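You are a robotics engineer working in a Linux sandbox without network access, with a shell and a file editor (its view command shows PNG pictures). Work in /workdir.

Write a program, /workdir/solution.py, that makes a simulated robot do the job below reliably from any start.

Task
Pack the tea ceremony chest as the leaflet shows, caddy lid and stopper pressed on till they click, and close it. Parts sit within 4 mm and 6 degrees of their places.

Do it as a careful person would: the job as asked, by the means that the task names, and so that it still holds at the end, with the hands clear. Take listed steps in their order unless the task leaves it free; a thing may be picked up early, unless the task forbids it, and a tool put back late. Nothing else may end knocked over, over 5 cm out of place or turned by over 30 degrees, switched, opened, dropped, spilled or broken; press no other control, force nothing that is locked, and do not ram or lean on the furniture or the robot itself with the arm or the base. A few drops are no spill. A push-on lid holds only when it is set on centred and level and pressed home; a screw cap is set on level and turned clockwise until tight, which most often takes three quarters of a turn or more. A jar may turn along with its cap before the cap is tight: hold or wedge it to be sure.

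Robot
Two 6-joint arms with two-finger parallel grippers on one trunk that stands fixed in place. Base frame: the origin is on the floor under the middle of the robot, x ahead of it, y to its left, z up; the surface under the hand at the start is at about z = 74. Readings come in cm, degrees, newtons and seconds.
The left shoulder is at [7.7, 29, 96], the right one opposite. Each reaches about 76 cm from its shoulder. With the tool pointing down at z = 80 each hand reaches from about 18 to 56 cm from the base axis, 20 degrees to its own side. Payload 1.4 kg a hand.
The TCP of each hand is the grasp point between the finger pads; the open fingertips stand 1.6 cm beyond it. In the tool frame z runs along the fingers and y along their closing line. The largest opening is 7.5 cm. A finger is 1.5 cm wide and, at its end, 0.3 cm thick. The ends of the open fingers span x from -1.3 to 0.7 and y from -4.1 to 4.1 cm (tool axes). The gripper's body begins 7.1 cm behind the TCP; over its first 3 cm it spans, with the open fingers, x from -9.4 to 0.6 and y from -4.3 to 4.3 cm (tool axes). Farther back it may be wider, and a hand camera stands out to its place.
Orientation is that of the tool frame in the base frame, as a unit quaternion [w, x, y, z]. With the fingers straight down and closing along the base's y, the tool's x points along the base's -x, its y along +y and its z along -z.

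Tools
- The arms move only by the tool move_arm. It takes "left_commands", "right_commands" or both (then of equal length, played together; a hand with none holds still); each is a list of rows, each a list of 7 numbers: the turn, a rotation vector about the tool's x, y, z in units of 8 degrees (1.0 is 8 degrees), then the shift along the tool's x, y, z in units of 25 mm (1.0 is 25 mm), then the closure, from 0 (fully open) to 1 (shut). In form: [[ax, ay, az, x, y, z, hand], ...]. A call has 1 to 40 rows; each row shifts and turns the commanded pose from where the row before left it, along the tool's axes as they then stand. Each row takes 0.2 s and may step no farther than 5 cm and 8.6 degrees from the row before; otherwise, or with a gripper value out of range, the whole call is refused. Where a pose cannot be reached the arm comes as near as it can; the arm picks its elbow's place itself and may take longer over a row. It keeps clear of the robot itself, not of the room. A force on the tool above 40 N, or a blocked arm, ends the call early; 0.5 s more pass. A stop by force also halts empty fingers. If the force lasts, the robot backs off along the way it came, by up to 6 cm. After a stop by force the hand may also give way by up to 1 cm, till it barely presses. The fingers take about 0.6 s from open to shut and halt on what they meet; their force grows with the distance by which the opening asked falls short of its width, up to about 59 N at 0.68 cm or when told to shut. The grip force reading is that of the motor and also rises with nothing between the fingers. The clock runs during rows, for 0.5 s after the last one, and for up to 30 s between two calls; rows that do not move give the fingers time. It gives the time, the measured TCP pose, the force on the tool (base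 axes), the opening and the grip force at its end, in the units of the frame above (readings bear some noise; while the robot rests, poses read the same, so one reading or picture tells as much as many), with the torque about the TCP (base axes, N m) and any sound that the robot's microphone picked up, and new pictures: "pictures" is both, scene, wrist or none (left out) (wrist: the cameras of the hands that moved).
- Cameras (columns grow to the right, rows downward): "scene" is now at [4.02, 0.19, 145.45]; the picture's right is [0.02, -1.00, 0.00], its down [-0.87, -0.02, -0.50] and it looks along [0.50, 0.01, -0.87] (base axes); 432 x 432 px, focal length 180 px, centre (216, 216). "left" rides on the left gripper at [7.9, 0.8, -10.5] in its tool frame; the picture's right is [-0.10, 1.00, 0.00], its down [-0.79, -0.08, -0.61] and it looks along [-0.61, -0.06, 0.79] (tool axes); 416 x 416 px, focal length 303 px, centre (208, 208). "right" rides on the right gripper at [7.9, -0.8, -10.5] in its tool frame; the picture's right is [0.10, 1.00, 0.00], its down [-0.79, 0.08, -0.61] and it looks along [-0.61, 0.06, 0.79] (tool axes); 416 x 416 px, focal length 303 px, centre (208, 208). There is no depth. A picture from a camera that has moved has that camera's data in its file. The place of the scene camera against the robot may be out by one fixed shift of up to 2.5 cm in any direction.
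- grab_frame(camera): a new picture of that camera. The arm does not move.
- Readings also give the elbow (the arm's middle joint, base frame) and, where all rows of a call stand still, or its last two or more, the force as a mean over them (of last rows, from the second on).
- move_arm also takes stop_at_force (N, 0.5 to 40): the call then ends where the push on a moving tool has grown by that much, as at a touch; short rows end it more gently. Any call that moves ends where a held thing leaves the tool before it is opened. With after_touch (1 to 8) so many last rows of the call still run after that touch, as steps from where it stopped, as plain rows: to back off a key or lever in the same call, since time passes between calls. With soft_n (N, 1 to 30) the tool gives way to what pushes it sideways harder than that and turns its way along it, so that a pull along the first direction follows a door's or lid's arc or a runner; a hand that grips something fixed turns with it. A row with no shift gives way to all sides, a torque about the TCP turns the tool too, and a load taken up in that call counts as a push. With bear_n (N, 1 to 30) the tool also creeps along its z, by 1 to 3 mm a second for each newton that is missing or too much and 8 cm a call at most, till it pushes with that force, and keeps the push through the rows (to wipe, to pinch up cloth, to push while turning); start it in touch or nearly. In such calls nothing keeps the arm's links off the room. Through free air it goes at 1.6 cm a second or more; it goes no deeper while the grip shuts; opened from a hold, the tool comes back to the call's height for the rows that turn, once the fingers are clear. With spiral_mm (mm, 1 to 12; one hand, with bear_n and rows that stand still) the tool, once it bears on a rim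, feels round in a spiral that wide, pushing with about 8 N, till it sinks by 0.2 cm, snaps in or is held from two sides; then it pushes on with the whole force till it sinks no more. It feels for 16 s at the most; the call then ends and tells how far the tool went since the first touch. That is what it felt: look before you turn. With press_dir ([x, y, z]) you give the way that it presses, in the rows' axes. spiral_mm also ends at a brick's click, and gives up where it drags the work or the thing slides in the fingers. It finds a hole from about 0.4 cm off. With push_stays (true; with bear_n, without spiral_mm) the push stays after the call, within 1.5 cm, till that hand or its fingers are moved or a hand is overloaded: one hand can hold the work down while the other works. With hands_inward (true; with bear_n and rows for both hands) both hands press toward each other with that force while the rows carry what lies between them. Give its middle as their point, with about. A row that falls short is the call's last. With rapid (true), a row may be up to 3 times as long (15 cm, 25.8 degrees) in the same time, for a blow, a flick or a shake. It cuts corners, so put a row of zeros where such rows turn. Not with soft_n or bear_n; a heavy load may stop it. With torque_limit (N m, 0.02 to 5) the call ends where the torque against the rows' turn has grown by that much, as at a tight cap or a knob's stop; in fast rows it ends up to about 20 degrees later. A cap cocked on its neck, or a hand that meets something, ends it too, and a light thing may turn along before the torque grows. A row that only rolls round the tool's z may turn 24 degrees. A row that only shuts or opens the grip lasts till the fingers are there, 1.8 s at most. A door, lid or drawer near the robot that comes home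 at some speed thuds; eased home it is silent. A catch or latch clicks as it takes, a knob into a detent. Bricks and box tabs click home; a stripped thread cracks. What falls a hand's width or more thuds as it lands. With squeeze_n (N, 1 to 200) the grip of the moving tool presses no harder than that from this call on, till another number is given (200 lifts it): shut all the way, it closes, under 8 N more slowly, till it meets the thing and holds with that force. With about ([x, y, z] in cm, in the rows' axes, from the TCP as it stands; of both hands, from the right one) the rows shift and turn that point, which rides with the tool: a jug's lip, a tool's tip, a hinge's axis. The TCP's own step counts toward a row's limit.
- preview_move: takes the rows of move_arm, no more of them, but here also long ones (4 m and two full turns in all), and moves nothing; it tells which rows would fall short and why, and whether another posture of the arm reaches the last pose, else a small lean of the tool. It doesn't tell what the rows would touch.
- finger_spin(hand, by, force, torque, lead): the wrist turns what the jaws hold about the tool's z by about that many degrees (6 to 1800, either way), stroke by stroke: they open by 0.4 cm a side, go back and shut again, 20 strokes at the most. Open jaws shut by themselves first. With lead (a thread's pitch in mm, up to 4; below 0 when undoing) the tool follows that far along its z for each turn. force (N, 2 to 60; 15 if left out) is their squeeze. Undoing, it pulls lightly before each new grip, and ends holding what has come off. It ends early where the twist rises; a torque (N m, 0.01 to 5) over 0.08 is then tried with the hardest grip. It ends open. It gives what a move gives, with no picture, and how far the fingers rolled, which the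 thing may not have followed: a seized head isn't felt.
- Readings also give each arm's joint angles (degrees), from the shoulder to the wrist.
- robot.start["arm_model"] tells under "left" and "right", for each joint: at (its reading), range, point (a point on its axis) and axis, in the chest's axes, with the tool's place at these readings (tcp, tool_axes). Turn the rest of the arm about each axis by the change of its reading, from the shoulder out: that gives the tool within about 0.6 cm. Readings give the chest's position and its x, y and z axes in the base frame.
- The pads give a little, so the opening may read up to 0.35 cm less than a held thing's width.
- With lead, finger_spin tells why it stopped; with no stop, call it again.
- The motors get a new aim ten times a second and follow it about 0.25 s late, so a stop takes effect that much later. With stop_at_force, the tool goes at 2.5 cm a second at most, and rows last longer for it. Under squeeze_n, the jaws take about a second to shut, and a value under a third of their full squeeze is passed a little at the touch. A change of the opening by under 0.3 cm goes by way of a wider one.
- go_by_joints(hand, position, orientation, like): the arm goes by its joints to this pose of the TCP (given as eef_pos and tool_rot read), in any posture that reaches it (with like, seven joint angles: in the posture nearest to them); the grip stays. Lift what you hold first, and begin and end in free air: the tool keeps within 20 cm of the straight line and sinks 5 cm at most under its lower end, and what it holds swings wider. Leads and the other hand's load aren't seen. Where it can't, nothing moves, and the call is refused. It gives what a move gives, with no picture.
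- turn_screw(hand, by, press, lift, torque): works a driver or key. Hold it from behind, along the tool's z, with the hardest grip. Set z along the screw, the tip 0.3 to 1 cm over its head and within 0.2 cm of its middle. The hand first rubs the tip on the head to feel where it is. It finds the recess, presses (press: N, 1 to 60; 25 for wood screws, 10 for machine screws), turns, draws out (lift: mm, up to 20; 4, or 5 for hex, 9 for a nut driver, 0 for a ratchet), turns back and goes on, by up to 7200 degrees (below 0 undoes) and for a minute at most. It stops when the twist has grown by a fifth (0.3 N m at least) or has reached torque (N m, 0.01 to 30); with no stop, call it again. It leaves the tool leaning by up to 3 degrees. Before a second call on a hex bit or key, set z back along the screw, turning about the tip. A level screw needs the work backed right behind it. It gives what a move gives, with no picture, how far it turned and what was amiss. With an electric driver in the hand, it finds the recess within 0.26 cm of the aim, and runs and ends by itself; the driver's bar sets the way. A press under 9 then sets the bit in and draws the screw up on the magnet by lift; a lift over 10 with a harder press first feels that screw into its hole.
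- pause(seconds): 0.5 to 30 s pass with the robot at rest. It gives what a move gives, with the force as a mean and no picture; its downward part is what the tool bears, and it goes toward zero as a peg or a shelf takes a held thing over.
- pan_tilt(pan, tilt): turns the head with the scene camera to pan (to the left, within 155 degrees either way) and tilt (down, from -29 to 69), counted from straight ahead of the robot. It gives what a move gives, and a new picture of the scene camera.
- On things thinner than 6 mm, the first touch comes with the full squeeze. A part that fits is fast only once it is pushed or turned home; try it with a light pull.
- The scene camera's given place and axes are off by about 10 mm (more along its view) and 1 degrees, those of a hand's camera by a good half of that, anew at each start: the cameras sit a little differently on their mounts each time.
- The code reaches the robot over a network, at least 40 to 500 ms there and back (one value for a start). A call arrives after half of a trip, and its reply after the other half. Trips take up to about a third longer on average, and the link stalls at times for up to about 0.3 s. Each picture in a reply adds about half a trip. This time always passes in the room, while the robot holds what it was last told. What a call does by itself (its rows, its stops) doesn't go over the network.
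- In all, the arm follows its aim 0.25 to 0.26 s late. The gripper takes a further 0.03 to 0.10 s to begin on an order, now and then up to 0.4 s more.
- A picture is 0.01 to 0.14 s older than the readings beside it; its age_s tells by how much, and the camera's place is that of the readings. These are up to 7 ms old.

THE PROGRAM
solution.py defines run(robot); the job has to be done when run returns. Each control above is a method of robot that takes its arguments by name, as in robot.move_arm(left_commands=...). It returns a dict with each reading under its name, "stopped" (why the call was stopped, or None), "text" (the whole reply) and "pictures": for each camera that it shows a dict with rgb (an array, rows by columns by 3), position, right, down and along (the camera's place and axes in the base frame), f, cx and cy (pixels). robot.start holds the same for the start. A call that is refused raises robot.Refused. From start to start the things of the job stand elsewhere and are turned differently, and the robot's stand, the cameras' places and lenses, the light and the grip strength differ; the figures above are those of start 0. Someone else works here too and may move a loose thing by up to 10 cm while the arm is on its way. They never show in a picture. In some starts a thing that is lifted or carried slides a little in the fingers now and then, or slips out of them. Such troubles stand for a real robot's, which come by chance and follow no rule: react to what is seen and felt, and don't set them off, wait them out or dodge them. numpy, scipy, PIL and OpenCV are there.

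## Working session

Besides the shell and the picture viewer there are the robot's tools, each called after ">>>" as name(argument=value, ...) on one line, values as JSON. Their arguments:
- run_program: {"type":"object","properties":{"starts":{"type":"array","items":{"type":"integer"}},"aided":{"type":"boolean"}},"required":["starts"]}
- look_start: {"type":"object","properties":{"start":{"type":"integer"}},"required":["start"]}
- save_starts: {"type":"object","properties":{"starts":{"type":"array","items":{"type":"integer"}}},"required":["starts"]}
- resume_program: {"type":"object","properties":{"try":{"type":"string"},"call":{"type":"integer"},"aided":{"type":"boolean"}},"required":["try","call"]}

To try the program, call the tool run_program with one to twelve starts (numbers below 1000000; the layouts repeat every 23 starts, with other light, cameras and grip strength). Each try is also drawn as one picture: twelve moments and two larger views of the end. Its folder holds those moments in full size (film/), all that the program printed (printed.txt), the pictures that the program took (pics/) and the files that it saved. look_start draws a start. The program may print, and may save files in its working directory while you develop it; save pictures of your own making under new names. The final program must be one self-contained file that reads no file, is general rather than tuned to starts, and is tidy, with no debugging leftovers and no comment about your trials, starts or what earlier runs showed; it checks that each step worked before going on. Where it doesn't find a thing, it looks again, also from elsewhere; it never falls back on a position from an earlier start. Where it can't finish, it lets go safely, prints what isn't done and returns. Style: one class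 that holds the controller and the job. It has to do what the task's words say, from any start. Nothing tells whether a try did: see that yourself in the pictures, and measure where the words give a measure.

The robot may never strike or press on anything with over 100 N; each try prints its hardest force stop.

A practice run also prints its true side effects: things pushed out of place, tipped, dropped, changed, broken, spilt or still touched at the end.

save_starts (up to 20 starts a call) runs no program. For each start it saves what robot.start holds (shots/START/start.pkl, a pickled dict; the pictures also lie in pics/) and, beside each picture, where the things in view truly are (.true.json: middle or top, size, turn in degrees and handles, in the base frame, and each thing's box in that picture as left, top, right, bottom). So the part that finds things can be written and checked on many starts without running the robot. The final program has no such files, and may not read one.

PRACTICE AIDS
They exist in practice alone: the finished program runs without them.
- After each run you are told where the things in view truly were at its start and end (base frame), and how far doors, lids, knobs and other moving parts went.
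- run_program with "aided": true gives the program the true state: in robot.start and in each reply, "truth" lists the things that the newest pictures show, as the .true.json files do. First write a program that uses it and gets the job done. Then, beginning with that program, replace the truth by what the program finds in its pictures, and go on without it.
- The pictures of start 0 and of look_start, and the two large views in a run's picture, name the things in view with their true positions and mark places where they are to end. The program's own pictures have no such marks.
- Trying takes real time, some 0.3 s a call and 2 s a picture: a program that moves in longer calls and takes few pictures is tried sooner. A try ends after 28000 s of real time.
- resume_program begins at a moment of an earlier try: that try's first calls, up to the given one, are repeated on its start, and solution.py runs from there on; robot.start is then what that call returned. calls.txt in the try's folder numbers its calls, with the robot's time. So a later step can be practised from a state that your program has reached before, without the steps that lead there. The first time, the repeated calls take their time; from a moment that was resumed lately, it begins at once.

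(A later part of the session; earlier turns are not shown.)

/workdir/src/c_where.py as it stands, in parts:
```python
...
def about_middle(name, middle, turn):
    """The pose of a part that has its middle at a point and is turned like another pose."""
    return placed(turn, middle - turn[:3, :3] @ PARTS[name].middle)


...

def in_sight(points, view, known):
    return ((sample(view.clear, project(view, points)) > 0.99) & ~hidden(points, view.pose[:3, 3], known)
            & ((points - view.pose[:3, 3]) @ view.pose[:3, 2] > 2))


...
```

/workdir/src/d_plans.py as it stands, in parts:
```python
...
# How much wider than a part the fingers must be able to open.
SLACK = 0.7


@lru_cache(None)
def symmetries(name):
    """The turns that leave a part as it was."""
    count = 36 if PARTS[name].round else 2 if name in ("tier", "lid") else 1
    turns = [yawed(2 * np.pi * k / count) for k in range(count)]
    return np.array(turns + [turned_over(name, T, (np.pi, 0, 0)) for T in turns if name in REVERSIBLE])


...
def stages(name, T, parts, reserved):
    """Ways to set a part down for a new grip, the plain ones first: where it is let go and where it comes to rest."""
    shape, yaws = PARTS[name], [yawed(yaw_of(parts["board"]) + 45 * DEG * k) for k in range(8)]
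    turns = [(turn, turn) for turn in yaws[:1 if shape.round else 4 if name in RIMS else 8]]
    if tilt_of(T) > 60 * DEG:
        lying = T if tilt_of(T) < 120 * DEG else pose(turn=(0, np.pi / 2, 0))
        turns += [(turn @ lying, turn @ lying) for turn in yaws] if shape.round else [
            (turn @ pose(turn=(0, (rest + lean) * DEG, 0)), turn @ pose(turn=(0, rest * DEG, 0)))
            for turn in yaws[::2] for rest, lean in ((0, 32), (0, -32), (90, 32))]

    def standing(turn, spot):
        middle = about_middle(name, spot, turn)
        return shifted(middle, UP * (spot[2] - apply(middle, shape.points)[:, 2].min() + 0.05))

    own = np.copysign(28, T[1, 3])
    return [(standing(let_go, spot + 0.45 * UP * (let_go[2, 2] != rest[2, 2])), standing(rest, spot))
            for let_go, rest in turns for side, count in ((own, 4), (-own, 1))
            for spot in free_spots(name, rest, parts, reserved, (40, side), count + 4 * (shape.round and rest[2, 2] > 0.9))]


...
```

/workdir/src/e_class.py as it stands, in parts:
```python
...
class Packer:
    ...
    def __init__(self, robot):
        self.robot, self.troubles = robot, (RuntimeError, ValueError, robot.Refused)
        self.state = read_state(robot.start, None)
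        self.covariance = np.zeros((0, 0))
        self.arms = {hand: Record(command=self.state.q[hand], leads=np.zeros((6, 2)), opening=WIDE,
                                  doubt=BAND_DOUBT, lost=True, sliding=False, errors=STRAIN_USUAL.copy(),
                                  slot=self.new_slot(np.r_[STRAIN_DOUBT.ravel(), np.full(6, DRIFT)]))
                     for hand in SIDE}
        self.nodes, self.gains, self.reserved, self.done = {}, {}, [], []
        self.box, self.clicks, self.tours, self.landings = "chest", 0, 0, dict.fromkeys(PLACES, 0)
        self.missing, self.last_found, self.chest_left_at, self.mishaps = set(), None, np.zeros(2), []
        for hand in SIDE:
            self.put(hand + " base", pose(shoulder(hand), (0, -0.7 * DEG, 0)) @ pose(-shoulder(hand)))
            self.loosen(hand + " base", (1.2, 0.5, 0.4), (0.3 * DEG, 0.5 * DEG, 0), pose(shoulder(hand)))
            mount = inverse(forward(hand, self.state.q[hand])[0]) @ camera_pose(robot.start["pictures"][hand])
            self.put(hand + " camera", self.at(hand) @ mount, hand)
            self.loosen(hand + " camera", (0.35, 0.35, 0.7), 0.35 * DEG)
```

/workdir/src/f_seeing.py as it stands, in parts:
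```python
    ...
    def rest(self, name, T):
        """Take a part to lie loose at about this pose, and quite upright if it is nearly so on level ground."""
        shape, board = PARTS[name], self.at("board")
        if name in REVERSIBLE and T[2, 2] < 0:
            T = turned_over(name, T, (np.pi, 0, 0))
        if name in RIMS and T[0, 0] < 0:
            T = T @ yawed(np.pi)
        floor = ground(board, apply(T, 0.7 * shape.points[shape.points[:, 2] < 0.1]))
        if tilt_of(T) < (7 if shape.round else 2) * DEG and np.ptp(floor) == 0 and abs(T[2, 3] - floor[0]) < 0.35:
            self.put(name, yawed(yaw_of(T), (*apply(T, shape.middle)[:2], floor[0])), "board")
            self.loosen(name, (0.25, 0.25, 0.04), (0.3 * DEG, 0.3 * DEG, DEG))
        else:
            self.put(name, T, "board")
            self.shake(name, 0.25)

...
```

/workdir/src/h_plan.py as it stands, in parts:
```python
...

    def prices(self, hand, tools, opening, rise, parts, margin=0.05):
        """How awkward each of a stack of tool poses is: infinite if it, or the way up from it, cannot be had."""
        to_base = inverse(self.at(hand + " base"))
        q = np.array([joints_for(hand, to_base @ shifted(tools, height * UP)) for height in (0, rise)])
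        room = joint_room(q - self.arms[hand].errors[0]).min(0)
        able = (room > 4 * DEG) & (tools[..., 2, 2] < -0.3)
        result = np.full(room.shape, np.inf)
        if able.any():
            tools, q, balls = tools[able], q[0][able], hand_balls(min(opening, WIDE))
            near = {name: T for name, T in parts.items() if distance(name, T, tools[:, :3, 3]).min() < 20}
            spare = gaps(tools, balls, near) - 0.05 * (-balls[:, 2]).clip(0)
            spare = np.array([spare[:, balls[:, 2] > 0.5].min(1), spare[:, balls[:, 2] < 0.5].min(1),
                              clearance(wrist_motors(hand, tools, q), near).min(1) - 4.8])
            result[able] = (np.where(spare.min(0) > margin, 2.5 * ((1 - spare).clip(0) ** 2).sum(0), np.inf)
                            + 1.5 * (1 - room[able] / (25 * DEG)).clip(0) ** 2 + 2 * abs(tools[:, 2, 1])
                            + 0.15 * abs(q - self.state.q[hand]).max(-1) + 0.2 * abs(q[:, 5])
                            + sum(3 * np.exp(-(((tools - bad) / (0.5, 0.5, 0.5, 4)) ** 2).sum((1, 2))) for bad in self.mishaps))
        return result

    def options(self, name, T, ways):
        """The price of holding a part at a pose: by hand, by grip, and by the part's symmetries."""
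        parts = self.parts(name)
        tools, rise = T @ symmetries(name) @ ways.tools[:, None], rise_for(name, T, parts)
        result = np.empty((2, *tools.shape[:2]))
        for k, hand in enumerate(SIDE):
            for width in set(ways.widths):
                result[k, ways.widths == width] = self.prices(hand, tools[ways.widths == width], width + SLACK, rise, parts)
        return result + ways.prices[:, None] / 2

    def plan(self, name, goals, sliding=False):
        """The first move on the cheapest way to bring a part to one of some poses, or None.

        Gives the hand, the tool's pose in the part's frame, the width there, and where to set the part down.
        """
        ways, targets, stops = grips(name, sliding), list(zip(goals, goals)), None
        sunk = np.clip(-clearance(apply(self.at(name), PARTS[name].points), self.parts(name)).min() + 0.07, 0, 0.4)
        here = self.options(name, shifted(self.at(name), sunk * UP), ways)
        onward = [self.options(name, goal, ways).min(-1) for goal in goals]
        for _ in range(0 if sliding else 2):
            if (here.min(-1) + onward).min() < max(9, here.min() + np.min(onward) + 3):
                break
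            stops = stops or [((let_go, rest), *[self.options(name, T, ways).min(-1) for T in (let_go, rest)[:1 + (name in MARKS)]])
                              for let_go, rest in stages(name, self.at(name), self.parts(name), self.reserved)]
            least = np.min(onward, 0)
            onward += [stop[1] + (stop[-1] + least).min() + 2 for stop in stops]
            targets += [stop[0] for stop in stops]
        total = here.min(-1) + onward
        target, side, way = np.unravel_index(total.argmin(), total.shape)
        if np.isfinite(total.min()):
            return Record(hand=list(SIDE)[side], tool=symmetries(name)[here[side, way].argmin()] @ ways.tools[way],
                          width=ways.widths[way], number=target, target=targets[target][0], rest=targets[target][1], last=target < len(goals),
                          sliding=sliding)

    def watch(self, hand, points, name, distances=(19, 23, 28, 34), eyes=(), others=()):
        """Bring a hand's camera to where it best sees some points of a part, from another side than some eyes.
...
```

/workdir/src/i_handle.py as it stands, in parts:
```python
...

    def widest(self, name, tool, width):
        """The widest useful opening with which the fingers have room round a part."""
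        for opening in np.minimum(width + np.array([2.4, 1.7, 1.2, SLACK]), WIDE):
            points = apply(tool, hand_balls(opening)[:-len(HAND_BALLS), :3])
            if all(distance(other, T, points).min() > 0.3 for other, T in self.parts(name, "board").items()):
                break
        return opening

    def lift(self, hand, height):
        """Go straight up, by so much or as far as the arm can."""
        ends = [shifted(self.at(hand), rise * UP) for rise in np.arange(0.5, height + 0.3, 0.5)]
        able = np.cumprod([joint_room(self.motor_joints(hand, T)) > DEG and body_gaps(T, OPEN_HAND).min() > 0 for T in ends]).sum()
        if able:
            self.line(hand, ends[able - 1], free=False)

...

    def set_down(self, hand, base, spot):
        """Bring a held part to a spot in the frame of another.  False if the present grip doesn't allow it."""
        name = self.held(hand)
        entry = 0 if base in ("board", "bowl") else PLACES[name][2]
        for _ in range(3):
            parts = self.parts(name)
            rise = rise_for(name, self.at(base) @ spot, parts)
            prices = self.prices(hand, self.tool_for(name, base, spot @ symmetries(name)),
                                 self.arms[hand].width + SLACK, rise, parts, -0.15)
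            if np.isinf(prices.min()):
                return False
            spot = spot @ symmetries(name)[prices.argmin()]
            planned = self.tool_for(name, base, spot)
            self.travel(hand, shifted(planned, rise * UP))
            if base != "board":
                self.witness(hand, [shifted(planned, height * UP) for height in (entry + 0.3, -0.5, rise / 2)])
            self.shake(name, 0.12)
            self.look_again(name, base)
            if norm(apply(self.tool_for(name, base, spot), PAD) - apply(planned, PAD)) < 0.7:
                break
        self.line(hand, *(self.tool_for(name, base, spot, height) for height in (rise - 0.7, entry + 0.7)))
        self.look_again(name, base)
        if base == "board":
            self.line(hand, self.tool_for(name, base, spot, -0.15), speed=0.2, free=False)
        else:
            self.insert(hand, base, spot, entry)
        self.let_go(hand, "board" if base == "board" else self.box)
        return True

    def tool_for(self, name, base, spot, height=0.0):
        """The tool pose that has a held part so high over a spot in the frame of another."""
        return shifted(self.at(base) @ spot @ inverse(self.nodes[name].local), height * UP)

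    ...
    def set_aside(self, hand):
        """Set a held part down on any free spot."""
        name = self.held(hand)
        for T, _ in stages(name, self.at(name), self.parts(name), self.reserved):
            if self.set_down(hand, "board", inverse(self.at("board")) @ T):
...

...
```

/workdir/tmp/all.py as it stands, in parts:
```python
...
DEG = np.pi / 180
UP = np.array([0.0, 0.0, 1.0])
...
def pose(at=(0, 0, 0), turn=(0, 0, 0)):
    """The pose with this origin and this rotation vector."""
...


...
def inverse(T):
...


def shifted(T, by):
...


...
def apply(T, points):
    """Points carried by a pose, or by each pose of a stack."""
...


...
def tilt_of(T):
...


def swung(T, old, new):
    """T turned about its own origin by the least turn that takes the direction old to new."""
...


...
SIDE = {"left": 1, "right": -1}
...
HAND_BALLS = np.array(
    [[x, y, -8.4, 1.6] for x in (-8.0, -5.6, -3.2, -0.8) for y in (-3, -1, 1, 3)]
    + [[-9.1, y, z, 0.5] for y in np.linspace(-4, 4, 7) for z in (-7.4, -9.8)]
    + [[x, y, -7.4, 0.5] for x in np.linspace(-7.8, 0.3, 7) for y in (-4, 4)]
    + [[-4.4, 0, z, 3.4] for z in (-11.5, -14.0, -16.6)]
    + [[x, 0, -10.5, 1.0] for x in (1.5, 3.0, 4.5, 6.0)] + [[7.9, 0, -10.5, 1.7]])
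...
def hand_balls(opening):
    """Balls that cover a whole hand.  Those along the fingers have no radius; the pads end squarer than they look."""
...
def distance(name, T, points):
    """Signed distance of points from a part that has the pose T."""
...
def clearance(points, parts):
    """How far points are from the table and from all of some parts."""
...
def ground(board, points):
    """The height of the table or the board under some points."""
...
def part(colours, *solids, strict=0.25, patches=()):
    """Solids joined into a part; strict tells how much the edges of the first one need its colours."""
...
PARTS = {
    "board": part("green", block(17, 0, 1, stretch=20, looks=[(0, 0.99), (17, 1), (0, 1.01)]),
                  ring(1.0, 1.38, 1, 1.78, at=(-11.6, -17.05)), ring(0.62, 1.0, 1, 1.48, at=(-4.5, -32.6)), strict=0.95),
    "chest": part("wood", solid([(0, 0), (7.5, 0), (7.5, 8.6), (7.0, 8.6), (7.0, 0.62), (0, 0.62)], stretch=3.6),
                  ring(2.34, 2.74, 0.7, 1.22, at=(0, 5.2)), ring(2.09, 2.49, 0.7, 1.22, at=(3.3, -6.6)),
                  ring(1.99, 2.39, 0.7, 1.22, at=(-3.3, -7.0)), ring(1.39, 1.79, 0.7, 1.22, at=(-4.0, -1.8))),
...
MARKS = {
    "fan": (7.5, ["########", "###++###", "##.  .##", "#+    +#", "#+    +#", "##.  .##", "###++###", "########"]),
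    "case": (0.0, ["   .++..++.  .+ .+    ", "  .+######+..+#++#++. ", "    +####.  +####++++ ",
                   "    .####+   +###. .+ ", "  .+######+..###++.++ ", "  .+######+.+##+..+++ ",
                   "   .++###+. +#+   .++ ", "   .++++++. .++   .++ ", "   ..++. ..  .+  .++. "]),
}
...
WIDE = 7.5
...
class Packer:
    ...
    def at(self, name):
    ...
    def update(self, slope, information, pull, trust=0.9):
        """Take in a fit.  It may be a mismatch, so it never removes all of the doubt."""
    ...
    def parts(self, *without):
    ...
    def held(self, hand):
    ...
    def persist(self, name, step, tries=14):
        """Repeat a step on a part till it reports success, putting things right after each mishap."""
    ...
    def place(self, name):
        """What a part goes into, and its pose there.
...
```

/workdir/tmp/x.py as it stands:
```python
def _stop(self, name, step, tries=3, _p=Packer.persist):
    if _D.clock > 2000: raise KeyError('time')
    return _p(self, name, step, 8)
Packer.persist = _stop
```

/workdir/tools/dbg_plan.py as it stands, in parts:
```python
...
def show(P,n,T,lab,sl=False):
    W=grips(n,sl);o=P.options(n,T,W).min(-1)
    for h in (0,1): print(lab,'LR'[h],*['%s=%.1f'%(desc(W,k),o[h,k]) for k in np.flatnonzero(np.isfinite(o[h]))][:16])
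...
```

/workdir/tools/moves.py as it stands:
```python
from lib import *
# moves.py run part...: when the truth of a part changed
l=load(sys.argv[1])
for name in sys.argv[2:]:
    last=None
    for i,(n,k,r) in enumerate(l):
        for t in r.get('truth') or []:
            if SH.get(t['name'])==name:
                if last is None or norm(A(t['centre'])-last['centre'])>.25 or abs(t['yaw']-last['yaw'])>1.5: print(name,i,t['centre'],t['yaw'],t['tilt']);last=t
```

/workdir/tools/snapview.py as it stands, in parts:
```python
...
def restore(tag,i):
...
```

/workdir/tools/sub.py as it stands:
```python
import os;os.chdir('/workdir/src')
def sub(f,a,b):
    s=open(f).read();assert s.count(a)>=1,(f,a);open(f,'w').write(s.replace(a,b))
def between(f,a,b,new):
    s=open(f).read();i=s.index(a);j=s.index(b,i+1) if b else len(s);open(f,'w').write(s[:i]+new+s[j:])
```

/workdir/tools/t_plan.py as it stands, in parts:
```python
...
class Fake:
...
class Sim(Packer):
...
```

```bash
cd /workdir/tools && python moves.py 029_start27 stopper | head -4; cd ../src && PYTHONPATH=../tools python - <<'E'
from sub import *
between('i_handle.py','    def widest(','    def lift(','''    def widest(self, name, tool, width):
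        """The widest useful opening with which the fingers have room round a part."""
        openings = np.minimum(width + np.array([2.4, 1.7, 1.2, SLACK]), WIDE)
        points = apply(tool, np.array([hand_balls(opening)[:-len(HAND_BALLS), :3] for opening in openings]))
        room = np.array([distance(other, T, points).min(1) for other, T in self.parts(name).items()])
        return openings[(room > np.minimum(0.3, room[:, -1:] - 0.05)).all(0).argmax()]

''')
sub('i_handle.py','''            prices = self.prices(hand, self.tool_for(name, base, spot @ symmetries(name)),
                                 self.arms[hand].width + SLACK, rise, parts, -0.15)
            if np.isinf(prices.min()):
                return False
            spot = spot @ symmetries(name)[prices.argmin()]
''','''            for drop in (0, 0.2) if entry else (0, 0.2, 0.5, 1.0):
                spots = shifted(goal, drop * UP) @ symmetries(name)
                prices = self.prices(hand, self.tool_for(name, base, spots), self.arms[hand].width + SLACK, rise, parts, TIGHT)
                if np.isfinite(prices.min()):
                    break
            else:
                return False
            spot = spots[prices.argmin()]
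''')
sub('i_handle.py','''    def set_down(self, hand, base, spot):
        """Bring a held part to a spot in the frame of another.  False if the present grip doesn't allow it."""
''','''    def set_down(self, hand, base, goal):
        """Bring a held part to a pose in the frame of another.  False if the present grip doesn't allow it.

        A part that sits so deep in the fingers that they would land first is let go a little higher.
        """
''')
sub('d_plans.py','SLACK = 0.7\n','''SLACK = 0.7

# The room that a hand should have to spare, and the least that will do where there is no other way.
ROOMY, TIGHT = 0.05, -0.25
''')
sub('h_plan.py','parts, margin=0.05):','parts, margin=ROOMY):')
sub('h_plan.py','def options(self, name, T, ways):','def options(self, name, T, ways, margin):')
sub('h_plan.py','''                result[k, ways.widths == width] = self.prices(hand, tools[ways.widths == width], width + SLACK, rise, parts)
''','''                chosen = ways.widths == width
                result[k, chosen] = self.prices(hand, tools[chosen], width + SLACK, rise, parts, margin)
''')
sub('h_plan.py','def plan(self, name, goals, sliding=False):','def plan(self, name, goals, sliding=False, margin=ROOMY):')
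sub('h_plan.py','sunk * UP), ways)','sunk * UP), ways, margin)')
sub('h_plan.py','self.options(name, goal, ways)','self.options(name, goal, ways, margin)')
sub('h_plan.py','''            stops = stops or [((let_go, rest), *[self.options(name, T, ways).min(-1) for T in (let_go, rest)[:1 + (name in MARKS)]])
                              for let_go, rest in stages(name, self.at(name), self.parts(name), self.reserved)]
''','''            stops = stops or [(stage, *[self.options(name, T, ways, margin).min(-1) for T in stage[:2 - np.allclose(*stage)]])
                              for stage in stages(name, self.at(name), self.parts(name), self.reserved)]
''')
sub('h_plan.py','''                          width=ways.widths[way], number=target, target=targets[target][0], rest=targets[target][1], last=target < len(goals),
                          sliding=sliding)
''','''                          width=ways.widths[way], number=target, target=targets[target][0], rest=targets[target][1],
                          last=target < len(goals), sliding=sliding)
        return self.plan(name, goals, sliding, TIGHT) if margin > TIGHT else None
''')
sub('d_plans.py','''            for turn in yaws[::2] for rest, lean in ((0, 32), (0, -32), (90, 32))]
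''','''            for turn in yaws[::2] for rest, lean in ((0, 32), (0, -32), (90, 32))]
        turns += [(turn @ pose(turn=(0, 8 * DEG, 0)), turn) for turn in yaws[::2] if name == "stopper"]
''')
sub('d_plans.py','spot + 0.45 * UP * (let_go[2, 2] != rest[2, 2])','spot + 0.8 * UP * tilt_of(inverse(rest) @ let_go)')
E
cd ../tools; sed -i 's/P.options(n,T,W)/P.options(n,T,W,ROOMY)/' dbg_plan.py; cat > t_snap.py <<'E'
from dbg_plan import *
from snapview import restore
for a in sys.argv[1:]:
    tag,i,n=a.split(':');Q=restore(tag,int(i));P=Sim(Fake());vars(P).update({k:v for k,v in vars(Q).items() if k not in ('troubles',)});P.out=[];P.rng=np.random.default_rng(0);P.missing=set();t=time.time();lib.print=lambda *x:P.out.append('!'+' '.join(map(str,x))[14:50])
    try:
        for h in SIDE:
            if P.held(h): P.out.append(str(P.set_down(h,*P.place(n))));P.held(h) and P.set_aside(h)
        P.persist(n,P.pack,5)
    except RuntimeError as e: P.out.append(str(e))
    print(a,*P.out,'%.0fs'%(time.time()-t))
E
python t_snap.py 029_start17:324:pad 029_start30:252:pad 029_start27:250:stopper 029_start25:506:fan; v=1 timeout 400 python t_fallen.py lie stopper
```

```text
stopper 0 [29.9, -30.8, 76.1] 174.0 0
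stopper 214 [38.4, -30.1, 75.9] 94.0 90
stopper 252 [38.4, -30.0, 75.9] 97.0 89
stopper 253 [38.3, -30.0, 80.3] 97.0 89Traceback (most recent call last):
  File "/workdir/tools/t_snap.py", line 7, in <module>
    if P.held(h): P.out.append(str(P.set_down(h,*P.place(n))));P.held(h) and P.set_aside(h)
                                   ~~~~~~~~~~^^^^^^^^^^^^^^^
  File "/workdir/tmp/all.py", line 1955, in set_down
    rise = rise_for(name, self.at(base) @ spot, parts)
                                          ^^^^
UnboundLocalError: cannot access local variable 'spot' where it is not associated with a value
multiprocessing.pool.RemoteTraceback: 
"""
Traceback (most recent call last):
  File "/workdir/tools/t_fallen.py", line 10, in states
    P.move=move;P.work();pickle.dump(S,open(f,'wb'))
                ~~~~~~^^
  File "/workdir/tmp/all.py", line 2266, in work
    self.make_room("chest", (WORK_SPOTS["chest"][0][0] - self.at("chest")[0, 3], 0, 0))
    ~~~~~~~~~~~~~~^^^^^^^^^^^^^^^^^^^^^^^^^^^^^^^^^^^^^^^^^^^^^^^^^^^^^^^^^^^^^^^^^^^^^
  File "/workdir/tmp/all.py", line 2179, in make_room
    self.persist(other, self.clear_away)
    ~~~~~~~~~~~~^^^^^^^^^^^^^^^^^^^^^^^^
  File "/workdir/tmp/all.py", line 2147, in persist
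    if step(name):
       ~~~~^^^^^^
  File "/workdir/tmp/all.py", line 2171, in clear_away
    return self.move(name, "board", spots)
           ~~~~~~~~~^^^^^^^^^^^^^^^^^^^^^^
  File "/workdir/tools/t_fallen.py", line 9, in move
    return mv(n,b,sp)
  File "/workdir/tmp/all.py", line 2087, in move
    if self.set_down(plan.hand, base, spots[plan.number] if plan.last else inverse(self.at(base)) @ plan.target):
       ~~~~~~~~~~~~~^^^^^^^^^^^^^^^^^^^^^^^^^^^^^^^^^^^^^^^^^^^^^^^^^^^^^^^^^^^^^^^^^^^^^^^^^^^^^^^^^^^^^^^^^^^^
  File "/workdir/tmp/all.py", line 1955, in set_down
    rise = rise_for(name, self.at(base) @ spot, parts)
                                          ^^^^
UnboundLocalError: cannot access local variable 'spot' where it is not associated with a value
"""

The above exception was the direct cause of the following exception:

Traceback (most recent call last):
  File "/workdir/tools/t_fallen.py", line 32, in <module>
    kind=sys.argv[1];names=sys.argv[2].split(',');L=list(map(int,sys.argv[3:])) or [0,3,5,11,13,18,19,22];Pool(2).map(states,L,1);R=collections.defaultdict(list)
                                                                                                          ~~~~~~~~~~~^^^^^^^^^^^^
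UnboundLocalError: cannot access local variable 'spot' where it is not associated with a value
```

```bash
cd /workdir/src && sed -i 's/rise = rise_for(name, self.at(base) @ spot, parts)/rise = rise_for(name, self.at(base) @ goal, parts)/' i_handle.py; sed -i 's/(RuntimeError, ValueError, robot.Refused)/(RuntimeError, ValueError, LookupError, robot.Refused)/' e_class.py; sed -i 's/KeyError/OSError/; s/> 2000/> 2600/' ../tmp/x.py; cd ../tools; python t_snap.py 029_start17:324:pad 029_start30:252:pad 029_start27:250:stopper 029_start25:506:fan 2>&1 | tail -5; v=1 timeout 400 python t_fallen.py lie stopper 2>&1 | tail -9
```

```text
029_start17:324:pad True 3s
029_start30:252:pad False HIT-0.2 Rpad:1.1/15 4s
029_start27:250:stopper Rstop:1.8/65> Rstop:1.8/15 12s
029_start25:506:fan RAKE !the fan lies where no grip brings it RAKE !the fan lies where no grip brings it RAKE !the fan lies where no grip brings it RAKE !the fan lies where no grip brings it RAKE !the fan lies where no grip brings it the fan could not be brought to its place 36s
0 stopper [ 69. -29.] ax[ 0.4 -0.9] gap4.6 28s Rstop:1.1/-90> HIT-0.2 Rstop:1.7/60> Rstop:1.8/15
3 stopper [ 47. -29.] ax[-0.9 -0.5] gap3.7 17s Rstop:1.7/-50> Rstop:1.8/15
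5 stopper [ 41. -15.] ax[-1.  -0.2] gap9.2 2s Lstop:1.8/55
11 stopper [ 44. -31.] ax[0.9 0.3] gap6.5 31s Rstop:1.8/90> Rstop:1.7/60> Rstop:1.8/15
13 stopper [ 36. -25.] ax[ 0.1 -1. ] gap8.3 33s Rstop:1.8/90> Rstop:1.7/60> Lstop:1.8/15
18 stopper [ 44. -31.] ax[ 0.9 -0.5] gap1.1 25s Rstop:1.8/90> Rstop:1.7/60> Rstop:1.8/15
19 stopper [ 49. -13.] ax[-0.8 -0.6] gap0.9 27s Rstop:1.8/-70> Rstop:1.7/60> Rstop:1.8/15
22 stopper [ 36. -19.] ax[-0. -1.] gap9.9 14s Rstop:1.8/-45> Rstop:1.8/15
stopper 32133332 |
```

```bash
cd /workdir/src && PYTHONPATH=../tools python - <<'E'
from sub import *
sub('f_seeing.py','''        floor = ground(board, apply(T, 0.7''','''        if name in MARKS:
            T = laid_flat(name, T, self.parts(name))
        floor = ground(board, apply(T, 0.7''')
sub('c_where.py','''def in_sight(''','''def laid_flat(name, T, known):
    """The pose of a bar put flat on its lowest face, if it lies on level ground with nothing near that it could lean on."""
    points, middle = apply(T, PARTS[name].points), apply(T, PARTS[name].middle)
    floor = ground(known["board"], points)
    points[:, 2] = floor.min() + 0.5
    if np.ptp(floor) or middle[2] > floor[0] + 1.4 or clearance(points, known).min() < 0.3:
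        return T
    axis = T[:3, abs(T[2, :3]).argmax()]
    return about_middle(name, middle, swung(T, axis * np.sign(axis[2]), UP))


def in_sight(''')
E
cd ../tools; timeout 580 python t_find.py 25 2 1 3 16 21 27 30 34 36 2>&1 | tail -30 | cut -c1-170
```

```text
25 [181 181 182 181] che70 tie51 lid81 bow78 pad83 jar84 cad74 cap74 hol67 cas75 (90/60) tub72 whi75 sto79 lin80 45s 
    MISS fan ['0.50', '0.50', '0.16', '0.13']
2 [175 175 175 177] che71 tie59 lid83 bow73 pad79 jar78 cad66 cap68 hol76 cas76 (92/56) tub56 whi72 sto81 lin77 49s 
    MISS fan ['0.53', '0.53', '0.43', '-0.06']
1 [163 163 163 160] che71 tie71 lid86 bow71 pad87 jar76 cad82 cap65 fan72 (86/18) hol67 cas82 (90/59) tub62 whi75 sto82 lin77 38s
3 [171 170 170 168] che68 tie63 lid65 bow76 pad83 jar68 cad74 cap64 fan62 (80/27) hol57 cas77 (90/58) tub62 whi71 lin74 46s 
    MISS stopper ['0.46', '0.19', '0.18', '0.10']
16 [192 191 190 192] che69 tie56 lid81 bow62 pad88 jar79 cad79 cap60 fan86 (86/27) hol75 cas74 (88/56) tub57 whi72 sto80 lin59 59s
21 [ 70 116 131  99] che62 tie62 lid77 pad72 jar65 cad71 cap60 fan87 (83/13) hol81 cas79 (93/56) whi62 sto80 lin72 60s 
    MISS bowl ['0.48', '0.18', '0.15', '0.09'] 
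    MISS tube ['0.48', '0.23', '0.11', '0.02']
27 [123 164 134 165] che63 tie48 lid77 pad84 jar84 cad60 cap72 fan64 (86/7) cas82 (90/56) tub57 whi77 sto75 lin72 62s 
    MISS bowl ['0.52', '0.12', '0.11', '0.10'] 
    MISS holder ['0.54', '0.32', '0.16', '0.15']
30 [155 160 155 158] che67 tie69 lid84 bow64 pad73 jar72 cad75 cap73 fan87 (86/6) hol74 cas83 (92/56) tub65 whi68 sto61 lin70 40s
34 [132 173 144 170] che64 tie68 lid85 bow78 pad78 jar81 cap64 fan85 (90/12) hol79 cas74 (92/57) whi67 sto68 lin71 48s 
    MISS caddy ['0.56', '0.39', '0.04', '-0.01'] 
    MISS tube ['0.51', '0.24', '0.21', '0.16']
36 [118 178 181 137] che68 tie65 lid81 bow78 pad89 jar80 cad69 cap73 fan71 (85/24) hol60 cas74 (92/55) tub70 whi73 sto78 63s 
    MISS linen ['0.34', '0.32', '0.30', '0.29']
```

```bash
cd /workdir; wc -l src/*.py; cat tools/build.sh; cat tmp/x.py; cat tools/t_lin.py
```

```text
   346 src/a_geom.py
    51 src/b_parts.py
    37 src/c_colour.py
   186 src/c_vision.py
   305 src/c_where.py
   104 src/d_paths.py
   206 src/d_plans.py
    28 src/e_class.py
   107 src/f_belief.py
   250 src/f_seeing.py
   179 src/g_motion.py
    95 src/h_plan.py
   253 src/i_handle.py
   162 src/y_job.py
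    71 src/z_dev.py
  2380 total
#!/bin/sh
# build.sh [final]
cd /workdir
if [ "$1" = final ]; then cat src/[a-y]_*.py > solution.py; else cat src/[a-y]_*.py $@ src/z_dev.py > solution.py; fi
python -m py_compile solution.py && wc -l solution.py
def _stop(self, name, step, tries=3, _p=Packer.persist):
    if _D.clock > 2600: raise OSError('time')
    return _p(self, name, step, 8)
Packer.persist = _stop
from t_find import *
def one(tag):
    f=f'/workdir/tmp/lin{tag}.pkl'
    if not os.path.exists(f):
        P,V,o=survey(tag);tr=first_truth(pickle.load(open(f'/workdir/sv/{tag}.pkl','rb')))
        if 'linen' not in tr: return tag+' no truth'
        pickle.dump((V,P.parts('linen'),apply(inverse(gauge(P,tr)),A(tr['linen']['centre']))),open(f,'wb'))
    V,known,c=pickle.load(open(f,'rb'))
    wanted=(abs(MAP_POINTS-known['board'][:2,3]-(5,0))<(28,62)).all(-1)
    sp=colour_spots("linen",V,known,wanted,0)+colour_spots("linen",V,known,wanted,1);lib.SURE=2;F=small_fits('linen',V,known,wanted);lib.SURE=.56
    return '%s %s %s | '%(tag,c.round(),''.join('T' if norm(p[:2]-c[:2])<3 else '.' for p,y in sp))+' '.join('%.2f%s'%(f.score,'*' if norm(apply(f.pose,PARTS['linen'].middle)-c)<.8 else '') for f in F)
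if __name__=='__main__':
    from multiprocessing import Pool
    for o in Pool(2).imap(one,sys.argv[1:] or TAGS): print(o,flush=True)
```

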